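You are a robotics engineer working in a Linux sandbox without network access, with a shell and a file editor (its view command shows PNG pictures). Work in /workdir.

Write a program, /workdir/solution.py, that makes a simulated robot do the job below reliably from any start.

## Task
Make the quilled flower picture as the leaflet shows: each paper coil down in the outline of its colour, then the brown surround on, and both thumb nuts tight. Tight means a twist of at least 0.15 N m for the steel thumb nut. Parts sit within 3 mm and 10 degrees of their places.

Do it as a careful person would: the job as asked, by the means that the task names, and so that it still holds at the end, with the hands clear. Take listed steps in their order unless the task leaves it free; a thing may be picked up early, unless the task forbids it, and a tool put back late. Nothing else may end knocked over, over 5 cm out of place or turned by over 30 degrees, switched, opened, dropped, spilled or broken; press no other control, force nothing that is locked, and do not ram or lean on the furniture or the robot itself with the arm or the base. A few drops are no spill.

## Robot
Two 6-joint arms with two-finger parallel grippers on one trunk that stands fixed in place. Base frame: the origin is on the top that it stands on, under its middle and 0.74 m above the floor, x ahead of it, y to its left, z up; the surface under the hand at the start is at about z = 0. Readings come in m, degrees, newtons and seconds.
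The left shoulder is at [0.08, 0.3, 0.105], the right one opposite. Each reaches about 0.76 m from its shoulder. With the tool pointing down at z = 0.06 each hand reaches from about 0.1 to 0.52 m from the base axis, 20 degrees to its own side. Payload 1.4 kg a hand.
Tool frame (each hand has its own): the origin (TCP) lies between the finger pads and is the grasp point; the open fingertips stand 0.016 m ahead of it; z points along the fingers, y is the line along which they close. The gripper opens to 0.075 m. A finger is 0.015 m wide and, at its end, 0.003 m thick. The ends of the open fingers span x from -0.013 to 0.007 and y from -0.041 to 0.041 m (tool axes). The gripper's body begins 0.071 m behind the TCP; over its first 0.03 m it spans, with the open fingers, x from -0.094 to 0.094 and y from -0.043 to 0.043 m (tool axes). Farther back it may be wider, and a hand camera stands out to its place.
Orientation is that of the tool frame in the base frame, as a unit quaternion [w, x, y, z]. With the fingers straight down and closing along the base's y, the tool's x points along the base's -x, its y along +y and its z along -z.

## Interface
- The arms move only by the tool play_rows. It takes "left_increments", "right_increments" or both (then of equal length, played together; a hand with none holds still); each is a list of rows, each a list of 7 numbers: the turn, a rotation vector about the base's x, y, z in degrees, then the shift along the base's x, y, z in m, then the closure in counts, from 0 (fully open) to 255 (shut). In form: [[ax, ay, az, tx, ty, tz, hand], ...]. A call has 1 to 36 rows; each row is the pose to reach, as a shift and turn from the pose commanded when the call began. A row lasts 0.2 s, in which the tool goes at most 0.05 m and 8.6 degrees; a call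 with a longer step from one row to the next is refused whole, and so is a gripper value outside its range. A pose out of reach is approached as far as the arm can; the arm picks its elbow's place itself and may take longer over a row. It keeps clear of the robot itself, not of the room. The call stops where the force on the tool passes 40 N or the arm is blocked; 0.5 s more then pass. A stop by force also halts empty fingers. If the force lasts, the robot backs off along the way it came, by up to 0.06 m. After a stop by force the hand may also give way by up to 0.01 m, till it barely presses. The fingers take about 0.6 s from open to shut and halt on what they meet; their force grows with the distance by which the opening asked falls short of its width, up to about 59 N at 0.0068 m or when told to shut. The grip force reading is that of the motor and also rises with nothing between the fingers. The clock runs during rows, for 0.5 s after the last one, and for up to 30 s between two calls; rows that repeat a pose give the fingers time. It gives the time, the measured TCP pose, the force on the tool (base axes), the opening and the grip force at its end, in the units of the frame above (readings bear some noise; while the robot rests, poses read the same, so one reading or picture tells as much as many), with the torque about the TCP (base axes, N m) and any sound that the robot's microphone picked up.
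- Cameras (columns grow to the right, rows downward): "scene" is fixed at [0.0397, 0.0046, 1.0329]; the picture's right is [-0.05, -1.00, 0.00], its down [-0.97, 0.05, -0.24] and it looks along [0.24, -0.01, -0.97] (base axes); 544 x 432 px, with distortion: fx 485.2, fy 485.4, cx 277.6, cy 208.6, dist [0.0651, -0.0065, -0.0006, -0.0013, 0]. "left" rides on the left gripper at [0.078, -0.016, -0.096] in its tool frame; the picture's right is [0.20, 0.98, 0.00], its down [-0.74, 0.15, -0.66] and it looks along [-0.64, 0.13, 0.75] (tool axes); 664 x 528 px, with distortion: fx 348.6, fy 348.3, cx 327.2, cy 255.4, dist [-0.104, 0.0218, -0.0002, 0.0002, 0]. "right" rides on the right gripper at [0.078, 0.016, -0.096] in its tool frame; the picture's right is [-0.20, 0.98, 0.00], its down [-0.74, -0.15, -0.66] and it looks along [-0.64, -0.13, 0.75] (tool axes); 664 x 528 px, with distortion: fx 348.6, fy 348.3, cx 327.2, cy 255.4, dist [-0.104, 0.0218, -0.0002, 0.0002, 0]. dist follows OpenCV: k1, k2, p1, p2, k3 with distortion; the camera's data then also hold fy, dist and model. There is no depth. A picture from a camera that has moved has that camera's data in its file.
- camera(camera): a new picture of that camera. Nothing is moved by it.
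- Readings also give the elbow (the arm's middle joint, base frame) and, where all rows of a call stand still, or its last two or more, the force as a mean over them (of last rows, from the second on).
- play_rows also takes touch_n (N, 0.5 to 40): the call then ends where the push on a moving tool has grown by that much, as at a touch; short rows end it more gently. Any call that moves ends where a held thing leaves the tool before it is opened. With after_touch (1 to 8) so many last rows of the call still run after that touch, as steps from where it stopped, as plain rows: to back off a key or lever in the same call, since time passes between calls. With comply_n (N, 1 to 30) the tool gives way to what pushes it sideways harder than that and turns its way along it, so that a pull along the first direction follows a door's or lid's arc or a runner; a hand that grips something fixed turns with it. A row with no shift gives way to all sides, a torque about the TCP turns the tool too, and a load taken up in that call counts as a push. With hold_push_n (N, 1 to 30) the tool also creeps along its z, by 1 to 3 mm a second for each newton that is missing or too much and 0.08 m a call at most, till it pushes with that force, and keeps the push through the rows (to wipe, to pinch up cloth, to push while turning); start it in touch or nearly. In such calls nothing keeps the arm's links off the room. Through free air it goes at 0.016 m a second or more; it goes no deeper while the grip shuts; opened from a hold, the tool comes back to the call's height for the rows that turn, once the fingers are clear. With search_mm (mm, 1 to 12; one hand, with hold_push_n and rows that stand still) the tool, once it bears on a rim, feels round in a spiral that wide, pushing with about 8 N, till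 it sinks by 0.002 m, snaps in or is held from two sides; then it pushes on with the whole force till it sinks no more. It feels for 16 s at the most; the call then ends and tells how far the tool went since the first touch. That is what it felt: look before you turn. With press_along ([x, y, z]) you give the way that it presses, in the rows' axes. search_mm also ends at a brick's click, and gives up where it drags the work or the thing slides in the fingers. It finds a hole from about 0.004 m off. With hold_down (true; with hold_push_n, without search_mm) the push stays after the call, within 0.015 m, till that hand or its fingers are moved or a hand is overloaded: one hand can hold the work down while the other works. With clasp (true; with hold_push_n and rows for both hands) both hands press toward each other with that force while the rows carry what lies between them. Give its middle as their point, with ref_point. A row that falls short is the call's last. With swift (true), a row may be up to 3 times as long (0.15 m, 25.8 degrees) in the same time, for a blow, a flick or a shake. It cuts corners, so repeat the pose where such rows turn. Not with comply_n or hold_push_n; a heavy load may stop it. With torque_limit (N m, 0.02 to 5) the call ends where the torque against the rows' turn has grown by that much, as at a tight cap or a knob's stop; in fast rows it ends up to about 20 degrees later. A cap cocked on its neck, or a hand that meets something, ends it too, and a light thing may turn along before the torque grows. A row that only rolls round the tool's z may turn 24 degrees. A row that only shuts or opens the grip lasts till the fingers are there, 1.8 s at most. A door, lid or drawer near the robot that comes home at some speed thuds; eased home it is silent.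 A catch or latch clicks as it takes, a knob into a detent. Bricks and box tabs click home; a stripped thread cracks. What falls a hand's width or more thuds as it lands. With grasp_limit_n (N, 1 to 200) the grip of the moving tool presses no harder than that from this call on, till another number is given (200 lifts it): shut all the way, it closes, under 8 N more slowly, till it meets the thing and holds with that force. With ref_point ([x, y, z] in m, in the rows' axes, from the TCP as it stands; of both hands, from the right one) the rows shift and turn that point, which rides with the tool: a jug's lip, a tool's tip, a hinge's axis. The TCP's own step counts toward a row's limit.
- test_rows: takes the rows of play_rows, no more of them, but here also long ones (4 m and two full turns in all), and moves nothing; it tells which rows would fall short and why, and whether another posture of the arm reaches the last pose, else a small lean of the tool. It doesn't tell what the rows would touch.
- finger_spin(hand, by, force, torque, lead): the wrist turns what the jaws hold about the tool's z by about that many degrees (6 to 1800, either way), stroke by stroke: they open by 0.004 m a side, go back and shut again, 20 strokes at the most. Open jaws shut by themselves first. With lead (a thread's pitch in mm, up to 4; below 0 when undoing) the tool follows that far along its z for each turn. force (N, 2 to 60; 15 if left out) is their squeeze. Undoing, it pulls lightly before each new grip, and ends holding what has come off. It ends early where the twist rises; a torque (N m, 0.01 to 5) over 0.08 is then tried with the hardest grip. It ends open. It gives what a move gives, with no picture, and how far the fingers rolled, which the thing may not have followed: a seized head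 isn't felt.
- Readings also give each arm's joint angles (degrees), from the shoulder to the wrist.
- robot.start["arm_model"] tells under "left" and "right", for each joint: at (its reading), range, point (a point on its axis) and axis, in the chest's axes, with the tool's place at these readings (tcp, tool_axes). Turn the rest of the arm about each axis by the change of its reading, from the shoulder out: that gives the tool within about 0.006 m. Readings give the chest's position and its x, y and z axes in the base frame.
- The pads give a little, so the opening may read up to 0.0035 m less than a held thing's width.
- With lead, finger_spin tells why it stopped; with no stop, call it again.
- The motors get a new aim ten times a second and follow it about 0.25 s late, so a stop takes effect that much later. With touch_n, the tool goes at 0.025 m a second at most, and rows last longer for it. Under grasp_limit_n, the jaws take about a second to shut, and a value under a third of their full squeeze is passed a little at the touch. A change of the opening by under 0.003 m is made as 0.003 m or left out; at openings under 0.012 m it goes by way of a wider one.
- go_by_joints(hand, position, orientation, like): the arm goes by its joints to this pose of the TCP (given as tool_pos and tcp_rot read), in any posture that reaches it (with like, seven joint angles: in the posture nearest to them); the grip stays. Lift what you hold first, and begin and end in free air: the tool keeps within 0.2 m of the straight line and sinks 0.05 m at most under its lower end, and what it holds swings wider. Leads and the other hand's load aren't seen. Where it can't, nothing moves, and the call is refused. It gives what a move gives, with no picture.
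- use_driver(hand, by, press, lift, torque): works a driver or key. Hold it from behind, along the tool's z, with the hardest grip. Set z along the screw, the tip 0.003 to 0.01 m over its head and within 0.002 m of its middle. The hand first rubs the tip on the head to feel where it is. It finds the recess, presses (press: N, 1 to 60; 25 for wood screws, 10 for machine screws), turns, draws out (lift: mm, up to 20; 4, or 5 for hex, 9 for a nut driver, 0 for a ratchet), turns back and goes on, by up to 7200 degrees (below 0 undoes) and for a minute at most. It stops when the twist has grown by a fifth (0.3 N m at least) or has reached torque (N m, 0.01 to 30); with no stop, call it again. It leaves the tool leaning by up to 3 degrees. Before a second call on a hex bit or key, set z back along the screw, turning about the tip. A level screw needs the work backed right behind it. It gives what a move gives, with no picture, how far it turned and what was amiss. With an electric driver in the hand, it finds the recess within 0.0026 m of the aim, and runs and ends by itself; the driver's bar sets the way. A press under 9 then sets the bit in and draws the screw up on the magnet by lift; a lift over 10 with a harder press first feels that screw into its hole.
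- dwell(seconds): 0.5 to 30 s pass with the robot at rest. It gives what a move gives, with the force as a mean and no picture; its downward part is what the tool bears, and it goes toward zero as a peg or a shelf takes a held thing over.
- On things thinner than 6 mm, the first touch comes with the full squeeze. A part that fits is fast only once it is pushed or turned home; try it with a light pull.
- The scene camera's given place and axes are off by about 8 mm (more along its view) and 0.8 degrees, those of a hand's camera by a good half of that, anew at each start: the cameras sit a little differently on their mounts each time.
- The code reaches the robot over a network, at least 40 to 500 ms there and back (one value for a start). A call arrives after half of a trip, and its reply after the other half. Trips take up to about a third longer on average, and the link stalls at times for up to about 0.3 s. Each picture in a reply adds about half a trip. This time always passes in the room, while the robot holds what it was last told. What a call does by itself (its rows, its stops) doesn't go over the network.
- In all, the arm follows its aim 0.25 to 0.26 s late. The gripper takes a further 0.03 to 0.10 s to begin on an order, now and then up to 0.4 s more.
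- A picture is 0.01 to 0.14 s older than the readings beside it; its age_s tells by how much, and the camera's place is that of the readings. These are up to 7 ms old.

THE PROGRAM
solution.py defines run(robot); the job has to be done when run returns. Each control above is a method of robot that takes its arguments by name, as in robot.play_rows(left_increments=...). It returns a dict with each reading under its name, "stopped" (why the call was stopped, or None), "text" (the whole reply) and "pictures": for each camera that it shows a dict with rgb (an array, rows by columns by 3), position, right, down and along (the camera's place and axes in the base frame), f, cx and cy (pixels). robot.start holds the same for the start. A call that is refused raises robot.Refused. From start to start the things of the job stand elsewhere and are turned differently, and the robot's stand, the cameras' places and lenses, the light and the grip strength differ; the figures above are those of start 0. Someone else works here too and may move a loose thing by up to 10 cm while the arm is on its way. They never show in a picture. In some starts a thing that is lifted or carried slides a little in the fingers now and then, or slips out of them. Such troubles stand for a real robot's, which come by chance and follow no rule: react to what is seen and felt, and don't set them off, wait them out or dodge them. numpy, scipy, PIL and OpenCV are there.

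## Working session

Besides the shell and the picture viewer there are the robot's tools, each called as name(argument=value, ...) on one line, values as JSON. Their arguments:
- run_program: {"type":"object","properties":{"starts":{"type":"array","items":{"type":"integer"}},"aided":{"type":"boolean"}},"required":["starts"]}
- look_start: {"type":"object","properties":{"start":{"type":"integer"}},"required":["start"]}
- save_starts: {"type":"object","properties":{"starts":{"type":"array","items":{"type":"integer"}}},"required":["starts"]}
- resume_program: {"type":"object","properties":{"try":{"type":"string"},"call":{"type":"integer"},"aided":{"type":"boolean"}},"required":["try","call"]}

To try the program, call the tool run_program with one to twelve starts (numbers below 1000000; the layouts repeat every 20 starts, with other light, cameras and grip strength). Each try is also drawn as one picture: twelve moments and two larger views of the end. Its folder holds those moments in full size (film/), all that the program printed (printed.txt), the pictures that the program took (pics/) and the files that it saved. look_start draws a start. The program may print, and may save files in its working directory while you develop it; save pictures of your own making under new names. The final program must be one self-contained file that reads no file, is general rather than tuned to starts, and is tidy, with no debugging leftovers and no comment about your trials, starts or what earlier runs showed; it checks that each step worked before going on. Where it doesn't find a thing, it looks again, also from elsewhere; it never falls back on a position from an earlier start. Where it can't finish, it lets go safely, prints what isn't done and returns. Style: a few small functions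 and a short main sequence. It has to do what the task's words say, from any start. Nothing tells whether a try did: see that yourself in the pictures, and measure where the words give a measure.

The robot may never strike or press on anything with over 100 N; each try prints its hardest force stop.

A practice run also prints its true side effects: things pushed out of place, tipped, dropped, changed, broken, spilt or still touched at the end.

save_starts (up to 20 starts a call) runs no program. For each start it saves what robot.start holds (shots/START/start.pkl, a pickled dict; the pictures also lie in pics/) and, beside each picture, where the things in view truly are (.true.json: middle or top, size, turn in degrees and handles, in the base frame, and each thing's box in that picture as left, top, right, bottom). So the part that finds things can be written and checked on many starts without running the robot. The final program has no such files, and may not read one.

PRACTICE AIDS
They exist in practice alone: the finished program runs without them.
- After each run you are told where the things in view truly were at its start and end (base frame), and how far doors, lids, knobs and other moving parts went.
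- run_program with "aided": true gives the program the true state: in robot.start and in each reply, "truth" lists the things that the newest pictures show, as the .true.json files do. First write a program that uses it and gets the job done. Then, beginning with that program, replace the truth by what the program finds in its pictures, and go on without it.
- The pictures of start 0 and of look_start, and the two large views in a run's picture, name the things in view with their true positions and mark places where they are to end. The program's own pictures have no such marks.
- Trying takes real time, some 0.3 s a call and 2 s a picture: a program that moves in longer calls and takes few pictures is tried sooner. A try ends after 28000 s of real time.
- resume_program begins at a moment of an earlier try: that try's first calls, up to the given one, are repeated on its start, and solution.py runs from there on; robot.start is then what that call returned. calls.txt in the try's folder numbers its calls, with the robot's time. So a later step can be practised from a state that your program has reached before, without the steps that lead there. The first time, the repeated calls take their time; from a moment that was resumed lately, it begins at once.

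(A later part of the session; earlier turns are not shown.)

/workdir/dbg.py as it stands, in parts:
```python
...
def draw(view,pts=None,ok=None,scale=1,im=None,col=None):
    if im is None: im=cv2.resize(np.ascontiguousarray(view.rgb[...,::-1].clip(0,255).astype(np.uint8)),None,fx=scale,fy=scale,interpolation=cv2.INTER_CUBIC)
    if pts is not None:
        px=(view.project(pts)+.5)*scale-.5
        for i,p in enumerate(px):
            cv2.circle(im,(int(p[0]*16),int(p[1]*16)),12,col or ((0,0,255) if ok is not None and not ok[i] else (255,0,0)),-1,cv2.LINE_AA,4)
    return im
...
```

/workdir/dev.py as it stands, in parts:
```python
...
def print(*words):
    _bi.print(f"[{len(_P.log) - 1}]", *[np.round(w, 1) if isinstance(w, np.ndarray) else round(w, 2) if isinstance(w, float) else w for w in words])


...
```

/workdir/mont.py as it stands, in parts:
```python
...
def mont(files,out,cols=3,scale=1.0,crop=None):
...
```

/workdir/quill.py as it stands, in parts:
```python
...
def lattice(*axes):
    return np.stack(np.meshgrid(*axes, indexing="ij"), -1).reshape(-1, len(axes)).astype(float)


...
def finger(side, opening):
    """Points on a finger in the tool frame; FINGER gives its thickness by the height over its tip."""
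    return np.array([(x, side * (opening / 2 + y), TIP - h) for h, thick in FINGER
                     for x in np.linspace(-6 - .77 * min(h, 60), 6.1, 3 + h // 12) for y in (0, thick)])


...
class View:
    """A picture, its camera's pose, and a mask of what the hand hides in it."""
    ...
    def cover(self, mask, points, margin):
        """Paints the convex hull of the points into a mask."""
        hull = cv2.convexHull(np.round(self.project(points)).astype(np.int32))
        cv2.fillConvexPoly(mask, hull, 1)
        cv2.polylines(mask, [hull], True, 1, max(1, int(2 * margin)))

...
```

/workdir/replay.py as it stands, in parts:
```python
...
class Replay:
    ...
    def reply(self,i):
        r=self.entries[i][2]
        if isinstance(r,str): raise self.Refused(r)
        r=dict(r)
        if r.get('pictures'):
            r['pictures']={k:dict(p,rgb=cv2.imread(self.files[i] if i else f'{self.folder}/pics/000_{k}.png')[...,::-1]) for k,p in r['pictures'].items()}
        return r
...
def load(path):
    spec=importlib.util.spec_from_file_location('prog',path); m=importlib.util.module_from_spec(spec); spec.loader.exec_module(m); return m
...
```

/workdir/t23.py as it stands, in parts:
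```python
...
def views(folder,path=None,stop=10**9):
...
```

```bash
cd /workdir && cat src/e_bench.py src/f_plan.py
```

```text
# ---------------------------------------------------------------- the bench

SURROUND_BARS = [rectangle(-105, -89, -115, 115), rectangle(89, 105, -115, 115),
                 rectangle(-105, 105, -115, -90), rectangle(-105, 105, 90, 115)]
LEAFLET_FOOT, LEAFLET_WIDTH, LEAFLET_SLOPE = 230, 420, 2.0
WORK_AREA = np.array([(-260, -540), (330, 430)])


class Bench:
    """All that is known of the room: the arms, the loose things and what is already in place."""

    def __init__(self, robot):
        self.robot, self.things, self.placed, self.surround, self.tint = robot, [], [], None, (0, 0)
        view = View(robot.start["pictures"]["scene"])
        given, self.camera = view.pose, find_flower(view)
        if self.camera is None:
            raise Setback("the flower is not in sight")
        base = self.camera @ inv(given)
        origin = inv(base)[:2, 3]
        self.base = about(Z, gap(np.eye(4), base)[5]) @ pose(-np.r_[origin, 0])
        self.arms = [Arm(robot, side, self.base) for side in ("left", "right")]
        self.map_fixtures(-450, 450)

    def map_fixtures(self, leaflet_right, leaflet_left):
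        self.fixed = ground = Ground()
        ground.add(BOARD, BOARD_TOP)
        ground.add(PANEL, PANEL_TOP)
        for part in rectangle(-114, 114, -20, 20), rectangle(-20, 20, -124, 124):
            ground.add(part, 25)
        for place in FLOWER:
            ground.add(rim_of(place, 3, 0), RIM_TOP)
        for stud in STUDS:
            ground.add(stud + 3.5 * COMPASS, STUD_TOP)
        for y in 190, 340:
            ground.add(rectangle(-105, 105, y - 6, y + 6), 24)
        for x in range(0, 134, 4):
            ground.add(rectangle(LEAFLET_FOOT + x, 440, leaflet_right, leaflet_left), 8 + LEAFLET_SLOPE * x)
        for centre, radius in [(self.base[:2, 3], 60)] + [(arm.root[:2, 3], 48) for arm in self.arms]:
            ground.add(centre + radius * COMPASS, 400)
        ground.add(rectangle(-600, 600, -950, -620), 600)
        ground.add(rectangle(440, 600, -950, 950), 600)
        ground.add(rectangle(-200, 600, 435, 950), 125)

    def ground(self, without=None, margin=0):
        ground = Ground()
        ground.map[:] = self.fixed.map
        for thing in self.things + self.placed:
            if thing is not without:
                ground.add(thing.corners, thing.corners[:, 2].max(), margin and margin + 2 * thing.rough)
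        if self.surround is not None and self.surround is not without:
            for bar in SURROUND_BARS:
                top = carried(self.surround, at_height(bar, 6))
                ground.add(top, top[:, 2].max(), margin)
        return ground

    def park(self, arm):
        """Folds an arm out to its side, as far as there is room."""
        if not arm.parked:
            tools = arm.root @ about(Z, arm.outward * np.arange(75, -1, -15)) @ pose((180, 0, 50)) @ DOWN
            ground = self.ground()
            free = ground.clearance(tools, hand(FULL_OPENING)) > 0
            arm.travel(tools[free.argmax() if free.any() else -1], ground)
            arm.parked = True

    def take(self, arm):
        for other in self.arms:
            if other is not arm:
                self.park(other)
        return arm

    def look(self, arm, without=None):
        view = arm.picture()
        arm.locate_camera(view, self.ground(without))
        return view

    def scene(self):
        view = View(self.robot.camera(camera="scene")["pictures"]["scene"], self.tint)
        view.pose = self.camera
        return view

    def board_tint(self, view):
        """A camera's colour cast, from the bare board in its picture."""
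        points = at_height(lattice(np.arange(-80, 200, 12.5), np.arange(-387, 150, 12.5)), BOARD_TOP)
        points = points[view.sees(points) & ~self.ground().hides(points, view.pose[:3, 3])]
        return np.median(sample(view.chroma, view.project(points)), 0) - BOARD_CHROMA if len(points) > 20 else 0

    def measure_room(self):
        """Fixes the scene camera's pose and colour cast, and finds where the leaflet stands."""
        for arm in self.arms:
            self.park(arm)
        view = self.scene()
        self.camera = view.pose = track(view.log[..., 2], lambda T, points: view.project(points, T),
                                        landmarks_in(view, self.ground(), 2000), view.pose, spread(15, 1.5), 6).pose
        self.tint = self.board_tint(view)
        ys = np.arange(-500, 500, 2.)
        sheet = np.array([[(LEAFLET_FOOT + 6 + z / LEAFLET_SLOPE, y, z) for y in ys] for z in range(0, 90, 3)])
        pixels = view.project(sheet)
        white = (norm(sample(view.chroma, pixels) - self.tint, axis=-1) < .15) & (sample(view.grey, pixels) > 4.8)
        middle = ys[np.convolve(np.minimum(white.mean(0), .15), np.ones(LEAFLET_WIDTH // 2), "same").argmax()]
        self.map_fixtures(middle - LEAFLET_WIDTH / 2 - 12, middle + LEAFLET_WIDTH / 2 + 12)

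    def viewpoint(self, arm, spot, distance, yaw=0.0):
        """A reachable tool pose that shows a spot above the fingers, turned by about yaw from straight out."""
        choices = lattice(yaw + np.arange(-90, 91, 15), np.arange(0, 46, 5))
        out = spot - arm.root[:3, 3]
        tools = (pose(spot, np.degrees(np.arctan2(out[1], out[0])) * Z) @ about(Y, -choices[:, 1])
                 @ about(Z, choices[:, 0]) @ DOWN @ pose((-10, 0, -distance)))
        costs = effort(arm, tools, self.ground(), FULL_OPENING) + np.abs(choices - (yaw, 0)) @ (.2, .3)
        if costs.min() == np.inf:
            raise Setback("that spot can't be looked at")
        return tools[costs.argmin()]

    def calibrate(self, arm):
        """Looks at the flower from several sides until the hand knows its fingers and its place."""
        self.take(arm)
        fingers = places = 0
        for yaw, distance, opening in ((0, 150, 75), (60, 130, 45), (-60, 110, 30), (30, 170, 60), (-30, 120, 50)):
            arm.travel(self.viewpoint(arm, np.array([-10, 0, PANEL_TOP]), distance, yaw), self.ground(), opening)
            view = arm.picture()
            fingers += arm.measure_mount(view)
            camera = None if places else find_flower(view)
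            if places or camera is not None:
                located = arm.locate_camera(view, self.ground(), None if places else camera @ inv(arm.mount))
                arm.tint = arm.tint + located * self.board_tint(view)
                places += located
            if fingers >= 2 and places >= 3:
                return
        if not (fingers and places):
            raise Setback(f"the {arm.side} hand can't find its bearings")

    # ---- loose things

    def painted(self, view, colour):
        """A mask of the panel's own patches of a colour, and of coils that are in place."""
        mask = np.zeros_like(view.hidden)
        for place in FLOWER:
            if place.colour == colour:
                view.cover(mask, np.vstack([rim_of(place, 1.5, z) for z in (PANEL_TOP, RIM_TOP)]), 1)
        for thing in self.placed:
            view.cover(mask, thing.corners, 2)
        for stem in STEMS if colour == "green" else []:
            view.cover(mask, at_height(np.array(stem), PANEL_TOP), 1 + 2 * view.scale(np.zeros(3)))
        return mask

    def in_work_area(self, spot):
        return (WORK_AREA[0] < spot[:2]).all() and (spot[:2] < WORK_AREA[1]).all() and spot[2] < (62 if spot[0] < LEAFLET_FOOT else 15)

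    def coil_blobs(self, view, colour, scale):
        """Blobs of a colour that may be a loose coil, with their places, and a mask of what can't be told."""
        unknown = self.painted(view, colour) | view.hidden
        found = []
        for blob in blobs(view.coloured(colour) & ~unknown, 1 + 3.5 * scale):
            spot = self.fixed.hit(view, blob.mean(0), 10)
            size = len(blob) / view.scale(spot) ** 2 / (SHAPES[colour].length * SHAPES[colour].width)
            vivid = np.percentile(norm(sample(view.chroma, blob), axis=1), 85) > 1.3 * HUES[colour][2]
            if self.in_work_area(spot) and .25 < size < 4 and vivid:
                found.append((blob, spot))
        unknown[[0, -1]] = unknown[:, [0, -1]] = 1
        return found, unknown

    def sightings(self, view, colour, scale):
        """Poses of the things of a colour that a picture shows, the clearest first."""
        if colour == "steel":
            holes = STUDS if self.surround is None else np.vstack([STUDS, carried(self.surround, at_height(STUDS, 0))[:, :2]])
            spots = nut_faces(view, self.fixed, np.r_[WORK_AREA.mean(0), 30], np.ptp(WORK_AREA, axis=0) / 2)
            return [pose(spot) for spot in spots if self.in_work_area(spot) and norm(holes - spot[:2], axis=1).min() > 9]
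        found, unknown = self.coil_blobs(view, colour, scale)
        fits = [fit_coil(view, SHAPES[colour], blob, unknown, self.fixed) for blob, _ in found]
        return [T for _, T in sorted(fits, key=lambda fit: fit[0])]

    def survey(self, view, colours=SHAPES):
        """Adds what a picture newly shows; things that are out of sight are kept."""
        for colour in colours:
            total = len(STUDS) if colour == "steel" else sum(place.colour == colour for place in FLOWER)
            loose = total - sum(thing.colour == colour for thing in self.placed)
            known = [thing for thing in self.things if thing.colour == colour]
            seen = []
            for T in self.sightings(view, colour, view.scale(view.on_level(view.middle, 25)[0])) if loose else []:
                same = [thing for thing in known if norm((thing.pose - T)[:2, 3]) < 14]
                seen.append(same[0] if same else Thing(colour, T))
            self.things = ([thing for thing in self.things if thing.colour != colour]
                           + list(dict.fromkeys(seen + known))[:loose])

    def observe(self, arm, thing):
        """Takes a close look at a thing; it is forgotten if it isn't about where it was."""
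        view, was = self.look(arm), thing.pose
        ground, T = self.ground(thing), None
        if thing.shape is NUT:
            spots = nut_faces(view, ground, was[:3, 3] + 7 * Z, 25)
            T = fit_nut(view, spots[0]) if spots else None
        else:
            found, unknown = self.coil_blobs(view, thing.colour, view.scale(was[:3, 3]))
            near = [blob for blob, spot in found if norm((spot - was[:3, 3])[:2]) < 30]
            if near:
                T = fit_coil(view, thing.shape, max(near, key=len), unknown, ground, was[:3, 2])[1]
        if T is None:
            self.things.remove(thing)
            raise Setback(f"the {thing.colour} part is not where it was")
        thing.pose, thing.rough = T, False

    def find(self, colour):
        """A loose thing of a colour; looks again with the arms away, and then with the hands, if need be."""
        def known():
            return [thing for thing in self.things if thing.colour == colour]

        self.survey(self.scene())
        if not known():
            for arm in self.arms:
                self.park(arm)
            self.survey(self.scene())
        for x, y in [] if known() else SEARCH_SPOTS:
            arm = self.take(min(self.arms, key=lambda arm: abs(arm.root[1, 3] - y)))
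            arm.travel(self.viewpoint(arm, np.array([x, y, BOARD_TOP]), 170), self.ground(), FULL_OPENING)
            self.survey(self.look(arm), [colour])
            if known():
                break
        if not known():
            raise Setback(f"no {colour} part is in sight")
        return known()


SEARCH_SPOTS = [(0, 0)] + [(x, y) for y in (-130, -280, -420, 130, 300) for x in (-110, 40, 170)]


# ---------------------------------------------------------------- planning grasps

PLAY, ROLL = 12, (40, -32)
Grasps = namedtuple("Grasps", "tools width costs rolls")
Move = namedtuple("Move", "cost arm tool width roll release final")


def effort(arm, tools, ground, opening):
    """How awkward tool poses are for an arm; infinite where it can't reach or the hand would hit something."""
    costs = np.full(tools.shape[:-2], np.inf)
    likely = joints_for(inv(arm.root) @ tools)[1] > -12
    likely[likely] = ground.clearance(tools[likely], hand(opening)) > .5
    if likely.any():
        room = arm.solve(tools[likely])[2]
        costs[likely] = np.where(room > 2.5, np.maximum(0, 12 - room), np.inf)
    return costs


def on_side(thing):
    return 50 <= slant(thing.pose) < 130


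def grasps(thing, turn, tilts, floor):
    """Tool poses, in the thing's frame, that pinch it with level jaws, floor mm above its lowest point.

    At turn 0 the jaws close across a flat thing, or on the faces of one that lies on its side.
    A positive tilt lowers the camera."""
    across = thing.pose[:3, 2 if on_side(thing) else 1]
    headings = np.degrees(np.arctan2(across[1], across[0])) + turn + np.array([-90, 90])
    if thing.shape.round and not on_side(thing):
        headings = np.arange(0, 360, 20)
    choices = lattice(headings, tilts)
    tools = about(Z, choices[:, 0]) @ DOWN @ about(Y, -choices[:, 1]) @ pose((1, 0, 5 - TIP))
    spans = tools[:, :3, 1] @ (thing.corners - thing.pose[:3, 3]).T
    touching = [np.exp(side - side.max(1, keepdims=True)) for side in (spans, -spans)]
    places = sum(weights @ thing.corners / weights.sum(1, keepdims=True) for weights in touching) / 2
    places[:, 2] = thing.corners[:, 2].min() + floor - carried(tools, finger(1, 0))[..., 2].min(1)
    return Grasps(inv(thing.pose) @ pose(places) @ tools, np.ptp(spans, axis=1).max(), .2 * np.abs(choices[:, 1]),
                  np.zeros(len(tools)))


def carrying_grasps(thing):
    """All grasps that will do to move a thing somewhere else."""
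    turns = {0: 0} if thing.shape.round and not on_side(thing) else {0: 0, 90: 8, 14: 12, -14: 12, 78: 14, 102: 14,
                                                                    66: 20, 114: 20}
    sets = [(grasps(thing, turn, range(-30, 41, 10), floor), cost + floor)
            for turn, cost in turns.items() for floor in (3, 7, 11)]
    return [found._replace(costs=found.costs + cost) for found, cost in sets]


def useful_grasps(thing):
    """The grasps that bring a thing on: into its place if it is upright, else a quarter roll toward that."""
    if thing.shape is NUT and thing.upright:
        return grasps(thing, 0, [0], 4)
    if thing.upright:
        found = grasps(thing, 0, (-10, 0, 10, 20), 9.5)
        return found._replace(costs=3 * found.costs)
    found = grasps(thing, 90, ROLL, 3)
    rolls = np.resize([ROLL[0] - ROLL[1], ROLL[1] - ROLL[0]], len(found.tools))
    after = slant(thing.pose @ found.tools @ about(Y, rolls) @ inv(found.tools))
    return found._replace(costs=np.where(after < slant(thing.pose) - 40, 8 * (rolls < 0), np.inf), rolls=rolls)


def ending_efforts(bench, arm, thing, found, goals):
    """For each grasp and goal, the effort of letting the thing go there."""
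    if not thing.upright:
        return np.zeros((len(found.tools), 1))
    tools = goals @ found.tools[:, None]
    return effort(arm, tools, bench.ground(thing), found.width + 7) + .03 * np.abs(arm.solve(tools)[1][..., 5])


def free_spots(bench, ground):
    """Level places with room round them, those near both arms first."""
    spots = at_height(lattice(np.arange(-230, 190, 15), np.arange(-330, 200, 15)), 0)
    spots[:, 2] = ground.height(spots)
    inner, outer = (ground.height(spots[:, None] + at_height(np.vstack([r * COMPASS for r in radii]), 0)) - spots[:, 2:]
                    for radii in ((8, 16, 24), (32, 42)))
    spots = spots[(np.abs(inner).max(1) == 0) & (outer.max(1) <= 12) & (spots[:, 2] <= PANEL_TOP)]
    spots = spots[np.argsort(norm(spots - carried(bench.base, np.array([(260, 0, 0)])), axis=1))]
    chosen = []
    for spot in spots:
        if len(chosen) < 30 and all(norm(spot - other) > 35 for other in chosen):
            chosen.append(spot)
    return np.array(chosen)


def best_set_down(bench, arm, thing, grasp, width, roll, goals):
    """Where and how to put a thing down, rolled in the hand, so that the step after is easy: cost and pose."""
    ground = bench.ground(thing, 2)
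    spots, yaws = free_spots(bench, ground), about(Z, np.arange(0, 360, 30))

    def laid(angle):
        T = thing.pose @ grasp @ about(Y, angle) @ inv(grasp)
        T[:3, 3] = 0
        return (pose(spots)[:, None] @ yaws @ resting(thing.shape, T, .5)).reshape(-1, 4, 4)

    releases, rests = laid(roll), laid(90 * np.sign(roll))
    costs = effort(arm, releases @ grasp, ground, width + PLAY)
    costs += np.repeat(.15 * np.arange(len(spots)) + 4 * (spots[:, 2] == 0), len(yaws))
    usable = np.argsort(costs)[:min(200, np.isfinite(costs).sum())]
    if not len(usable):
        return np.inf, None
    then = Thing(thing.colour, rests[usable[0]])
    found, outlook = useful_grasps(then), np.full(len(usable), 60.)
    for other in bench.arms:
        ends = found.costs + ending_efforts(bench, other, then, found, goals).min(1)
        best = np.argsort(ends, kind="stable")[:6]
        starts = effort(other, rests[usable, None] @ found.tools[best], ground, found.width + PLAY + 4)
        outlook = np.minimum(outlook, (1.5 * starts + ends[best]).min(1) + 2 * (other is not arm))
    costs = costs[usable] + outlook
    return costs.min(), releases[usable[costs.argmin()]]


def ranked_picks(bench, thing, sets):
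    """The grasps that some arm can take, the easiest first."""
    ground, picks = bench.ground(thing, 2), []
    for arm in bench.arms:
        for found in sets:
            tools = thing.pose @ found.tools
            way = np.minimum(.1 * np.abs(gap(arm.tool, tools)).sum(1), 8) + 3 * arm.parked
            costs = found.costs + way + effort(arm, tools, ground, found.width + PLAY)
            picks += [(costs[i], arm, found, i) for i in np.flatnonzero(costs < np.inf)]
    return sorted(picks, key=lambda pick: pick[0])


def plan(bench, thing, goals, direct=True):
    """The best next move: straight to a goal if possible, else a roll, else a carry to a better spot."""
    goals = (goals[:, None] @ about(Z, thing.shape.twists)).reshape(-1, 4, 4)
    useful, moves = useful_grasps(thing), []
    picks = ranked_picks(bench, thing, [useful])
    if thing.upright:
        ends = {arm: ending_efforts(bench, arm, thing, useful, goals) for arm in bench.arms}
        moves = [Move(cost + ends[arm][i].min(), arm, thing.pose @ useful.tools[i], useful.width, 0,
                      goals[ends[arm][i].argmin()], True) for cost, arm, _, i in picks if direct]
        picks = []
    for _ in range(2):
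        for cost, arm, found, i in picks[:4]:
            more, release = best_set_down(bench, arm, thing, found.tools[i], found.width, found.rolls[i], goals)
            moves.append(Move(cost + more + 40, arm, thing.pose @ found.tools[i], found.width, found.rolls[i],
                              release, False))
        best = min(moves, key=lambda move: move.cost, default=None)
        if best and best.cost < np.inf:
            return best
        picks = ranked_picks(bench, thing, carrying_grasps(thing))
    raise Setback(f"the {thing.colour} part can't be grasped")
```

```bash
cd /workdir && cat src/g_acts.py; cat dev.py; cat build.sh; cat ed.py; cat replay.py
```

```text
# ---------------------------------------------------------------- moving coils and nuts

GRIP = dict(steel=20)
COIL_GRIP = 8


def near(T, U, shift, turn):
    twist = gap(T, U)
    return norm(twist[:3]) < shift and norm(twist[3:]) < turn


def raised(T, height):
    return pose(height * Z) @ T


def approach(bench, thing, goals, direct):
    """Brings the open fingers just over a thing, planning anew after each look."""
    for _ in range(8):
        move = plan(bench, thing, goals, direct)
        arm, opening = bench.take(move.arm), move.width + PLAY
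        depth = thing.corners[:, 2].max() + 4 - carried(move.tool, finger(1, opening))[:, 2].min()
        close, far = move.tool @ pose(depth / move.tool[2, 2] * Z), arm.lifted((move.tool @ pose(-45 * Z))[None])[0]
        if not thing.rough and near(arm.tool, close, 6, 12) and abs(arm.opening - opening) < 5:
            return move
        if not thing.rough and (near(arm.tool, far, 25, 30) or near(arm.tool, close, 12, 30)):
            arm.set_opening(opening)
            arm.glide(close, 12)
        else:
            arm.travel(far, bench.ground(), opening + 10)
        bench.observe(arm, thing)
    raise Setback(f"the {thing.colour} part looks different each time")


def pick(bench, thing, move):
    """Pinches a thing and gives its pose in the tool's frame."""
    arm = move.arm
    arm.glide(move.tool, 6)
    if not near(arm.tool, move.tool, 1, 1):
        arm.glide(move.tool)
    arm.grip(GRIP.get(thing.colour, COIL_GRIP))
    held = inv(arm.tool) @ thing.pose
    held[1, 3] -= (inv(move.tool) @ thing.pose)[1, 3] * 0 + held[1, 3] * move.final
    if not move.width - 7 < arm.opening < move.width + 4:
        arm.open_to(move.width + PLAY)
        raise Setback(f"the {thing.colour} part isn't properly between the fingers")
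    return held


def set_down(bench, thing, move, held):
    arm = move.arm
    tool = move.release @ inv(held)
    arm.travel(raised(tool, 10), bench.ground(thing))
    bench.look(arm, thing)
    arm.glide(tool, 5)
    arm.open_to(move.width + PLAY)
    T = arm.tool @ held
    fall = unit(np.cross(Z, T[:3, 2])) * (90 * round(slant(T) / 90) - slant(T))
    thing.pose = resting(thing.shape, nudge(T, np.r_[0, 0, 0, fall]), bench.fixed.height(T[:3, 3]))
    thing.rough = True


def in_hand(bench, arm, thing, held, doubt):
    """Looks at the thing between the fingers; gives its pose in the tool's frame."""
    thing.pose = arm.tool @ held
    view = bench.look(arm)
    view.pose = arm.mount
    view.hidden[:] = 0
    fit = track_face(view, thing.shape, held, doubt, 5)
    thing.pose = arm.tool @ fit.pose
    note("in hand", round(fit.score, 2), gap(held, fit.pose), "free",
         gap(held, track_face(view, thing.shape, held, spread(4, 8), 5).pose), "at", fit.pose[:3, 3], arm.opening)
    if fit.score < .4:
        raise Setback(f"the {thing.colour} part can't be seen in the hand")
    return fit.pose


def aim(thing, goal):
    """The goal, turned like the thing if that is round."""
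    return goal @ about(Z, gap(goal, thing.pose)[5]) if thing.shape.round else goal


def seat(bench, thing, move, held):
    arm = move.arm
    held = in_hand(bench, arm, thing, held, spread((1.5, .7, .4), (.5, .5, 4)))
    goal = move.release
    arm.travel(raised(goal, 22) @ inv(held), bench.ground(thing))
    for height in 13, 9, 8.5, 0, None:
        held = in_hand(bench, arm, thing, held, spread((.7, .4, .3), (.3, .5, 2)))
        goal = aim(thing, goal)
        note("  off", gap(goal, thing.pose), arm.reply[arm.side + "_ft_force"])
        if height is not None:
            arm.glide(raised(goal, height) @ inv(held), 4)
    arm.open_to(move.width + 7)
    arm.glide(arm.lifted(raised(arm.tool, 25)[None])[0])
    view = bench.look(arm)
    fit = track_face(view, thing.shape, goal, spread((2, 2, .2), (.3, .3, 4)), 5)
    note("  seated", round(fit.score, 2), gap(goal, fit.pose), gap(goal, track_face(view, thing.shape, goal, spread(4, 10), 5).pose))
    thing.pose = fit.pose
    return True


def bring(bench, colour, goal, finish):
    """Gets a loose thing of a colour into its place, over as many moves as that takes."""
    thing = None
    for _ in range(5):
        try:
            if thing not in bench.things:
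                thing = min(bench.find(colour), key=lambda found: norm((found.pose - goal)[:2, 3]))
            move = approach(bench, thing, goal[None], True)
            note(colour, move.arm.side, "final" if move.final else "relay", move.roll, thing.pose[:3, 3], round(slant(thing.pose)), "tilt", round(180 - slant(move.tool)))
            held = pick(bench, thing, move)
            if not move.final:
                set_down(bench, thing, move, held)
            elif finish(bench, thing, move, held):
                bench.things.remove(thing)
                bench.placed.append(thing)
                return True
        except Setback as setback:
            print(setback)
            for arm in bench.arms:
                if arm.closure == 255:
                    arm.open_to(FULL_OPENING)
    return False


# ---------------------------------------------------------------- the surround

SURROUND_HOME = pose((0, 0, PANEL_TOP + 6))


def surround_grasp(bench):
    """The easiest grasp on the middle of a bar: the arm, the grasp in the surround's frame, the bar's width, the goal."""
    ground, options = bench.ground(bench.surround), []
    for x, y, width, heading in (-97, 0, 16, 90), (97, 0, 16, 90), (0, -102.5, 25, 0), (0, 102.5, 25, 0):
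        for turn, tilt, half_turns in lattice((0, 180), (-10, 0, 10, 20), (0, 1)):
            grasp = pose((x, y, -3 + abs(tilt) / 10), (heading + turn) * Z) @ DOWN @ about(Y, -tilt) @ pose(-TIP * Z)
            goal = SURROUND_HOME @ about(Z, 180 * half_turns)
            tools = np.array([raised(T, height) @ grasp for T in (bench.surround, goal) for height in (0, 45)])
            swing = norm(gap(bench.surround, goal)[3:])
            options += [(effort(arm, tools, ground, width + 8).sum() + .3 * abs(tilt) + BAR_COST * abs(y) / 100 + swing,
                         arm, grasp, width, goal) for arm in bench.arms]
    cost, *best = min(options, key=lambda option: option[0])
    if cost == np.inf:
        raise Setback("the surround can't be grasped")
    return best


BAR_COST = 10


def see_surround(bench, arm, doubt, reach):
    view = bench.look(arm)
    fit = track_surround(view, bench.surround, doubt, reach)
    note("surround", round(fit.found.mean(), 2), len(fit.found), gap(bench.surround, fit.pose), np.sqrt(np.diag(fit.covariance)) * 10)
    if fit.found.mean() < .4:
        raise Setback("the surround is not where it was")
    bench.surround = fit.pose


def lay_surround(bench):
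    arm, grasp, width, goal = surround_grasp(bench)
    note(arm.side, grasp[:3, 3], gap(DOWN, grasp))
    bench.take(arm).travel(raised(bench.surround, 55) @ grasp, bench.ground(), width + 16)
    see_surround(bench, arm, spread((4, 4, 1), (.4, .4, 2)), 6)
    arm.glide(raised(bench.surround, 16) @ grasp, 12)
    see_surround(bench, arm, spread((1, 1, .5), (.2, .2, .5)), 3)
    arm.glide(bench.surround @ grasp, 6)
    bench.look(arm)
    held = inv(arm.tool) @ bench.surround
    arm.grip(200)
    note("opening", arm.opening)
    arm.glide(raised(bench.surround, 42) @ inv(held), 8)
    for height in 38, 30, 27, 26, 20, 12, 0, None:
        bench.surround = arm.tool @ held
        view = bench.look(arm)
        view.pose = arm.mount
        fit = track_surround(view, held, spread((1, 1, 1), (2, .5, .5)), 5)
        note("  in hand", round(fit.found.mean(), 2), len(fit.found), gap(held, fit.pose), np.sqrt(np.diag(fit.covariance)) * 10)
        held = fit.pose
        bench.surround = arm.tool @ held
        note("  off", gap(goal, bench.surround), arm.reply[arm.side + "_ft_force"])
        bench.scene()
        if height is not None:
            arm.glide(raised(goal, height) @ inv(held), 12 if height == 38 else 4)
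    arm.open_to(width + 8)
    arm.glide(raised(arm.tool, 45))
    see_surround(bench, arm, spread((2, 2, 3), (1, 1, 1)), 6)
    note("  laid", gap(goal, bench.surround))


# ---------------------------------------------------------------- the nuts

def screw_on(bench, thing, move, held):
    arm, goal = move.arm, move.release
    held = in_hand(bench, arm, thing, held, spread((1.5, .7, .4), (.5, .5, .1)))
    arm.travel(raised(goal, 12) @ inv(held), bench.ground(thing))
    for height in 4, 1.5, -2, -5, None:
        held = in_hand(bench, arm, thing, held, spread((.7, .4, .3), (.3, .5, .1)))
        goal = aim(thing, goal)
        note("  off", gap(goal, thing.pose), arm.reply[arm.side + "_ft_force"])
        if height is not None:
            arm.glide(raised(goal, height - 1) @ inv(held), 4)
    for by in 360, 1800, 1800:
        reply = arm.call("finger_spin", hand=arm.side, by=by, force=15, torque=.25, lead=1.5)
        note(reply["text"][:600])
        bench.look(arm)
        note("  tool", arm.tool[:3, 3])
    arm.set_opening(40)
    arm.glide(raised(arm.tool, 30))
    return True


def note(*words):
    print(*[np.round(w, 1) if isinstance(w, np.ndarray) else w for w in words])


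def run(robot):
    bench = Bench(robot)
    bench.measure_room()
    view = bench.scene()
    bench.surround = find_surround(view)
    note("surround", gap(pose((0, 265, 30)), bench.surround))
    bench.survey(view)
    for arm in bench.arms:
        bench.calibrate(arm)
    for place in FLOWER[1:2]:
        bring(bench, place.colour, place.pose, seat)
    lay_surround(bench)
    bench.fixed.map[bench.fixed.map == STUD_TOP] = SURROUND_TOP
    for stud in STUDS:
        bring(bench, "steel", pose(np.r_[stud, STUD_TOP + NUT.height / 2]), screw_on)
    for arm in bench.arms:
        bench.park(arm)


# ======== development wrapper
import pickle as _pickle, time as _time, traceback as _tb, builtins as _bi
_run = run


class _Proxy:
    def __init__(self, robot):
        self._r, self.start, self.Refused = robot, robot.start, robot.Refused
        self.log = [("start", {}, self._strip(robot.start))]

    def _strip(self, r):
        r = dict(r)
        if r.get("pictures"):
            r["pictures"] = {k: {a: b for a, b in p.items() if a != "rgb"} for k, p in r["pictures"].items()}
        return r

    def __getattr__(self, name):
        def call(**kw):
            try:
                r = getattr(self._r, name)(**kw)
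            except self.Refused as e:
                self.log.append((name, kw, str(e)))
                raise
            self.log.append((name, kw, self._strip(r)))
            return r
        return call


def print(*words):
    _bi.print(f"[{len(_P.log) - 1}]", *[np.round(w, 1) if isinstance(w, np.ndarray) else round(w, 2) if isinstance(w, float) else w for w in words])


note = print


def run(robot):
    global _P
    np.set_printoptions(suppress=True, linewidth=200)
    _P = _Proxy(robot)
    t0 = _time.process_time()
    try:
        _run(_P)
    except Exception:
        _bi.print(_tb.format_exc())
    finally:
        print("cpu", round(_time.process_time() - t0), "robot time", [r["time"] for _, _, r in _P.log if isinstance(r, dict) and "time" in r][-1])
        if type(robot).__name__ != "Replay":
            _pickle.dump(_P.log, open("log.pkl", "wb"))
cat src/?_*.py > quill.py
cat quill.py dev.py > solution.py
def sub(f,*pairs):
    import glob
    f=glob.glob(f'/workdir/src/{f}_*.py')[0]; s=open(f).read()
    for a,b in zip(pairs[::2],pairs[1::2]):
        assert s.count(a)==1,(f,s.count(a),a)
        s=s.replace(a,b)
    open(f,'w').write(s)
def between(f,a,b,new):
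    import glob
    f=glob.glob(f'/workdir/src/{f}_*.py')[0]; s=open(f).read()
    assert s.count(a)==1,(f,s.count(a),a)
    i=s.index(a); j=s.index(b,i+1) if b else len(s)
    open(f,'w').write(s[:i]+new+s[j:])
import pickle, numpy as np, cv2, glob, sys, importlib.util
class Done(BaseException): pass
class Replay:
    replay=True
    class Refused(Exception): pass
    def __init__(self, folder, stop=10**9):
        self.folder=folder; self.entries=pickle.load(open(folder+'/log.pkl','rb')); self.i=0; self.stop=stop
        files=sorted(f for f in glob.glob(folder+'/pics/*.png') if '/000_' not in f)
        self.files=dict(zip([i for i,e in enumerate(self.entries) if e[0]=='camera'],files))
        self.start=self.reply(0)
    def reply(self,i):
        r=self.entries[i][2]
        if isinstance(r,str): raise self.Refused(r)
        r=dict(r)
        if r.get('pictures'):
            r['pictures']={k:dict(p,rgb=cv2.imread(self.files[i] if i else f'{self.folder}/pics/000_{k}.png')[...,::-1]) for k,p in r['pictures'].items()}
        return r
    def __getattr__(self,name):
        def call(**kw):
            self.i+=1
            if self.i>=len(self.entries) or self.i>self.stop: raise Done()
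            n,k,_=self.entries[self.i]
            if n!=name or k.get('camera')!=kw.get('camera'): print('DIVERGED at',self.i,n,name); raise Done()
            return self.reply(self.i)
        return call
def load(path):
    spec=importlib.util.spec_from_file_location('prog',path); m=importlib.util.module_from_spec(spec); spec.loader.exec_module(m); return m
def upto(folder,stop,path=None,quiet=True):
    """replays and returns (module, frames at the moment of call stop+1)"""
    m=load(path or folder+'/solution.py'); r=Replay(folder,stop)
    import io,contextlib
    try:
        with contextlib.redirect_stdout(io.StringIO() if quiet else sys.stdout): m.run(r)
    except Done as e:
        tb=e.__traceback__; frames={}
        while tb: frames[tb.tb_frame.f_code.co_name]=tb.tb_frame.f_locals; tb=tb.tb_next
        return m,frames
    return m,None
```

View /workdir/start0/pics/000_scene.png

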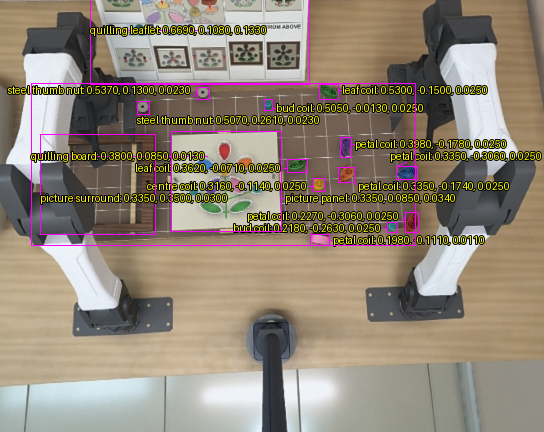

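```bash
cd /workdir; ls runs; cat show.py tr.py t23.py t27.py dbg.py; nproc; free -g
```

```text
002_start1
003_start0
004_start0
005_start0
005_start12
005_start7
005_start9
006_start12
007_start10
007_start3
007_start4
007_start6
009_start2
009_start3
009_start6
009_start7
010_start3
010_start8
import sys
from replay import *
from mont import mont
def pics(folder,ids,cols=3,scale=.8,crop=None,out='v/a.png'):
    r=Replay(folder); ims=[]
    for i in ids:
        j=max(k for k in r.files if k<=i); im=cv2.imread(r.files[j])
        if crop: im=im[crop[1]:crop[3],crop[0]:crop[2]].copy()
        cv2.putText(im,str(j),(5,im.shape[0]-6),0,.5,(0,0,255),1); ims.append(im)
    mont(ims,out,cols,scale)
if __name__=='__main__':
    a=sys.argv
    pics(a[1],[int(x) for x in a[2].split(',')],int(a[3]) if len(a)>3 else 3,float(a[4]) if len(a)>4 else .8,[int(x) for x in a[5].split(',')] if len(a)>5 else None)
import pickle, sys, numpy as np
def trace(folder,name,a,b):
    L=pickle.load(open(folder+'/log.pkl','rb'))
    pc=np.array([t for t in L[0][2]['truth'] if t['name']=='picture panel'][0]['centre'])*1000; pc[2]=0
    last=None
    for i,(n,k,r) in enumerate(L):
        if a<=i<=b and isinstance(r,dict) and n=='camera':
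            now=[(np.round(np.array(t['centre'])*1000-pc).astype(int).tolist(),t.get('yaw'),t.get('tilt'),[round(1000*z) for z in t.get('foot_top_z',[])]) for t in r.get('truth',[]) if name in t['name']]
            if now!=last: print(i,k['camera'],now)
            last=now
if __name__=='__main__': trace(sys.argv[1],sys.argv[2],int(sys.argv[3]),int(sys.argv[4]))
from replay import *
from dbg import *
import sys
# collect all hand views of a run with their estimated poses
def views(folder,path=None,stop=10**9):
    m=load(path or folder+'/solution.py'); r=Replay(folder,stop); out={}
    old=m.Arm.locate_camera
    def lc(self,view,ground,start=None):
        ok=old(self,view,ground,start); import copy; v=copy.copy(view); v.hidden=view.hidden.copy(); v.pose=view.pose.copy(); v.ok=ok; v.tool=self.tool; v.mount=self.mount; v.side=self.side; v.opening=self.opening; v.fit=self.fit; out[r.i]=v; return ok
    m.Arm.locate_camera=lc
    import io,contextlib
    try:
        with contextlib.redirect_stdout(io.StringIO()): m.run(r)
    except Done: pass
    return m,out,r
if __name__=='__main__':
    ims=[]
    for s in 3,6,2,7:
        m,V,r=views(f'runs/009_start{s}',stop=45)
        for i,v in V.items():
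            for y in 102.5,-102.5:
                p=np.array([0,y,40.]); 
                if v.sees(np.array([p+(0,0,15),p-(0,0,15)])).all(): 
                    ray=m.unit(v.pose[:3,3]-p)
                    ims.append((v.scale(p)*np.hypot(*ray[:2]),s,i,y,v))
    ims.sort(key=lambda x:-x[0]); out=[]
    for sc,s,i,y,v in ims[:10]:
        im=draw(v,scale=6); 
        pts=np.vstack([m.at_height(np.array([0,y])+3*m.COMPASS[::2],z) for z in (28,40,52)])
        im=draw(v,pts,scale=6,im=im)
        out.append(crop(v,im,(0,y,40),6,28)); print(round(sc,2),s,i,y)
    mont(out,'v/a.png',5,1)
from t23 import *
import quill as q, pickle
np.set_printoptions(suppress=True,linewidth=200,precision=2)
def truth(r,i,name):
    pc=np.array([t for t in r.entries[0][2]['truth'] if t['name']=='picture panel'][0]['centre'])*1000; pc[2]=0
    return [(np.array(t['centre'])*1000-pc,t['yaw'],t['tilt']) for t in r.entries[i][2]['truth'] if name in t['name']]
def newview(r,i,v):
    pic=r.reply(i)['pictures']; w=q.View(list(pic.values())[0],v.tint); w.pose=v.pose; w.hidden=v.hidden; return w
if __name__=='__main__':
    ims=[]
    for s,ids in (2,(48,50,55,59,68)),(3,(50,52,57,61,67)),(6,(76,78,83,87,93)),(7,(62,64)):
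        m,V,r=views(f'runs/009_start{s}',stop=max(ids))
        for i in ids:
            v=V[i]; c,yaw,tilt=truth(r,i,'surround')[0]; T=q.pose(c)
            f=q.track_surround(v,T,q.spread(1.5,(1,1,.5)),4)
            print(s,i,v.ok,round(f.found.mean(),2),len(f.found),q.gap(T,f.pose),np.sqrt(np.diag(f.covariance)))
            if s in(2,7) and i!=68:
                pts=np.vstack([q.edge(q.closed(q.at_height(P,z)),q.STEP,6)[:,0] for P in (q.PANEL,q.WINDOW) for z in (6,-6)])
                ims.append(draw(v,q.carried(f.pose,pts),scale=1.3)[:520])
    mont(ims,'v/a.png',2,1)
import numpy as np, cv2
from mont import mont
def draw(view,pts=None,ok=None,scale=1,im=None,col=None):
    if im is None: im=cv2.resize(np.ascontiguousarray(view.rgb[...,::-1].clip(0,255).astype(np.uint8)),None,fx=scale,fy=scale,interpolation=cv2.INTER_CUBIC)
    if pts is not None:
        px=(view.project(pts)+.5)*scale-.5
        for i,p in enumerate(px):
            cv2.circle(im,(int(p[0]*16),int(p[1]*16)),12,col or ((0,0,255) if ok is not None and not ok[i] else (255,0,0)),-1,cv2.LINE_AA,4)
    return im
def crop(view,im,centre,scale,half=70):
    u,v=(view.project(np.array([centre]))[0]*scale).astype(int); h=int(half*scale)
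    return cv2.copyMakeBorder(im,h,h,h,h,0)[max(v,0):max(v,0)+2*h,max(u,0):max(u,0)+2*h]
2
               total        used        free      shared  buff/cache   available
Mem:               3           0           3           0           0           3
Swap:              0           0           0
```

```bash
cd /workdir && cat t28.py; cat > t29.py <<'EOF'
from t23 import *
import quill as q
np.set_printoptions(suppress=True,linewidth=200,precision=1)
ims=[]
for s,ids in (2,(50,59)),(3,(15,)),(6,(12,)):
    m,V,r=views(f'runs/009_start{s}',stop=max(ids)+3)
    for i in ids:
        i=min(V,key=lambda k:abs(k-i)); v=V[i]; print(s,i,v.side,v.opening)
        im=draw(v); v.pose=v.mount
        for sd in (1,-1):
            draw(v,q.finger(sd,v.opening),im=im,col=(0,255,0))
        ims.append(im)
mont(ims,'v/a.png',2,1)
EOF
python t29.py
```

```text
from t27 import *
ims=[]
for s,ids in (2,(59,36,12)),(7,(62,)):
    m,V,r=views(f'runs/009_start{s}',stop=max(ids)+2)
    for i in ids:
        v=V[min(V,key=lambda k:abs(k-i))]; im=draw(v); im=np.clip(im*1.3,0,255).astype(np.uint8)
        cv2.drawContours(im,cv2.findContours(v.hidden,cv2.RETR_LIST,cv2.CHAIN_APPROX_NONE)[0],-1,(0,0,255),1)
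        v.pose=v.mount; print(v.side,v.opening,v.mount[:3,3])
        for x,z,col in (14,-50,(255,0,0)),(0,-60,(0,255,0)),(-14,-56,(0,255,255)):
            draw(v,np.array([(x,y,z) for y in range(-60,61,5)]),im=im,col=col)
        ims.append(im)
mont(ims,'v/a.png',2,1.2)
2 50 left 33.0
2 59 left 15.2
3 17 right 75.0
6 13 left 30.0
```

View /workdir/v/a.png

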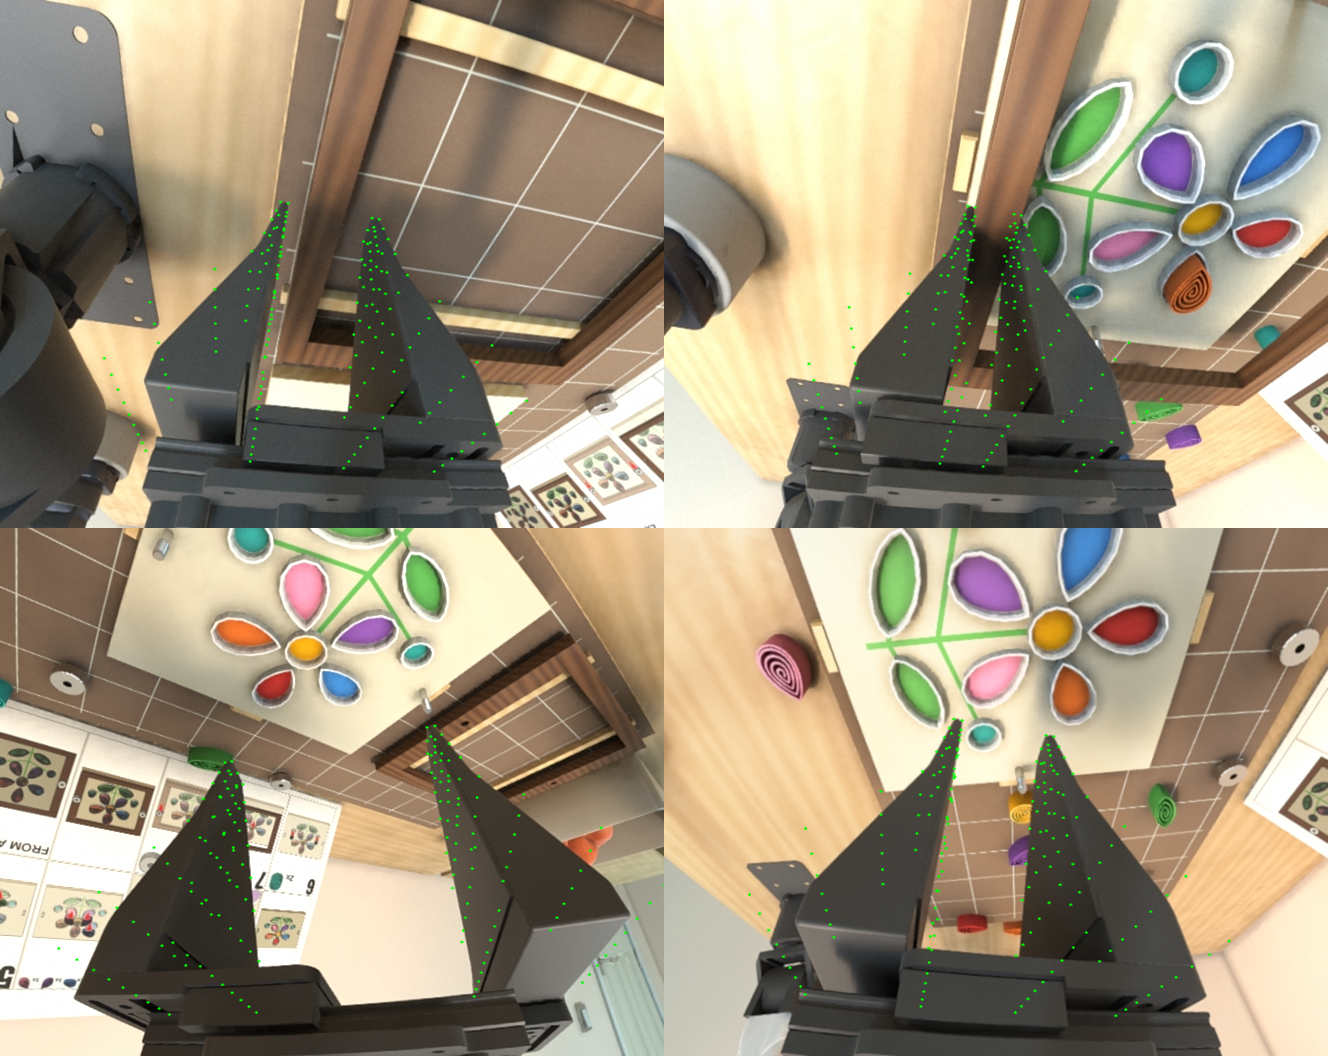

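```bash
cd /workdir && cat > t29.py <<'EOF'
from t23 import *
import quill as q, pickle, os
np.set_printoptions(suppress=True,linewidth=200,precision=1)
if not os.path.exists('v/mask.pkl'):
    out=[]
    for s,ids in (2,(50,59)),(3,(15,)),(6,(12,)):
        m,V,r=views(f'runs/009_start{s}',stop=max(ids)+3)
        for i in ids:
            i=min(V,key=lambda k:abs(k-i)); v=V[i]; out.append((list(r.reply(i)['pictures'].values())[0],v.mount,v.opening))
    pickle.dump(out,open('v/mask.pkl','wb'))
ims=[]
for pic,mount,opening in pickle.load(open('v/mask.pkl','rb')):
    v=q.View(pic); im=np.clip(draw(v)*1.3,0,255).astype(np.uint8); v.pose=mount
    for side in 1,-1:
        P=q.finger(side,opening)
        low=P[:,2]>=q.TIP-30
        v.cover(v.hidden,P[low],2)
        v.cover(v.hidden,P[(P[:,2]<=q.TIP-30)&(P[:,0]<=6.2-.75*np.maximum(np.abs(P[:,1])-opening/2-9,0))],2)
    v.cover(v.hidden,q.lattice((0,-90),(-62,62),(-60,-95)),2)
    cv2.drawContours(im,cv2.findContours(v.hidden,cv2.RETR_LIST,cv2.CHAIN_APPROX_NONE)[0],-1,(0,0,255),1)
    ims.append(im[150:])
mont(ims,'v/a.png',2,1)
EOF
python t29.py
```

```text
(no output)
```

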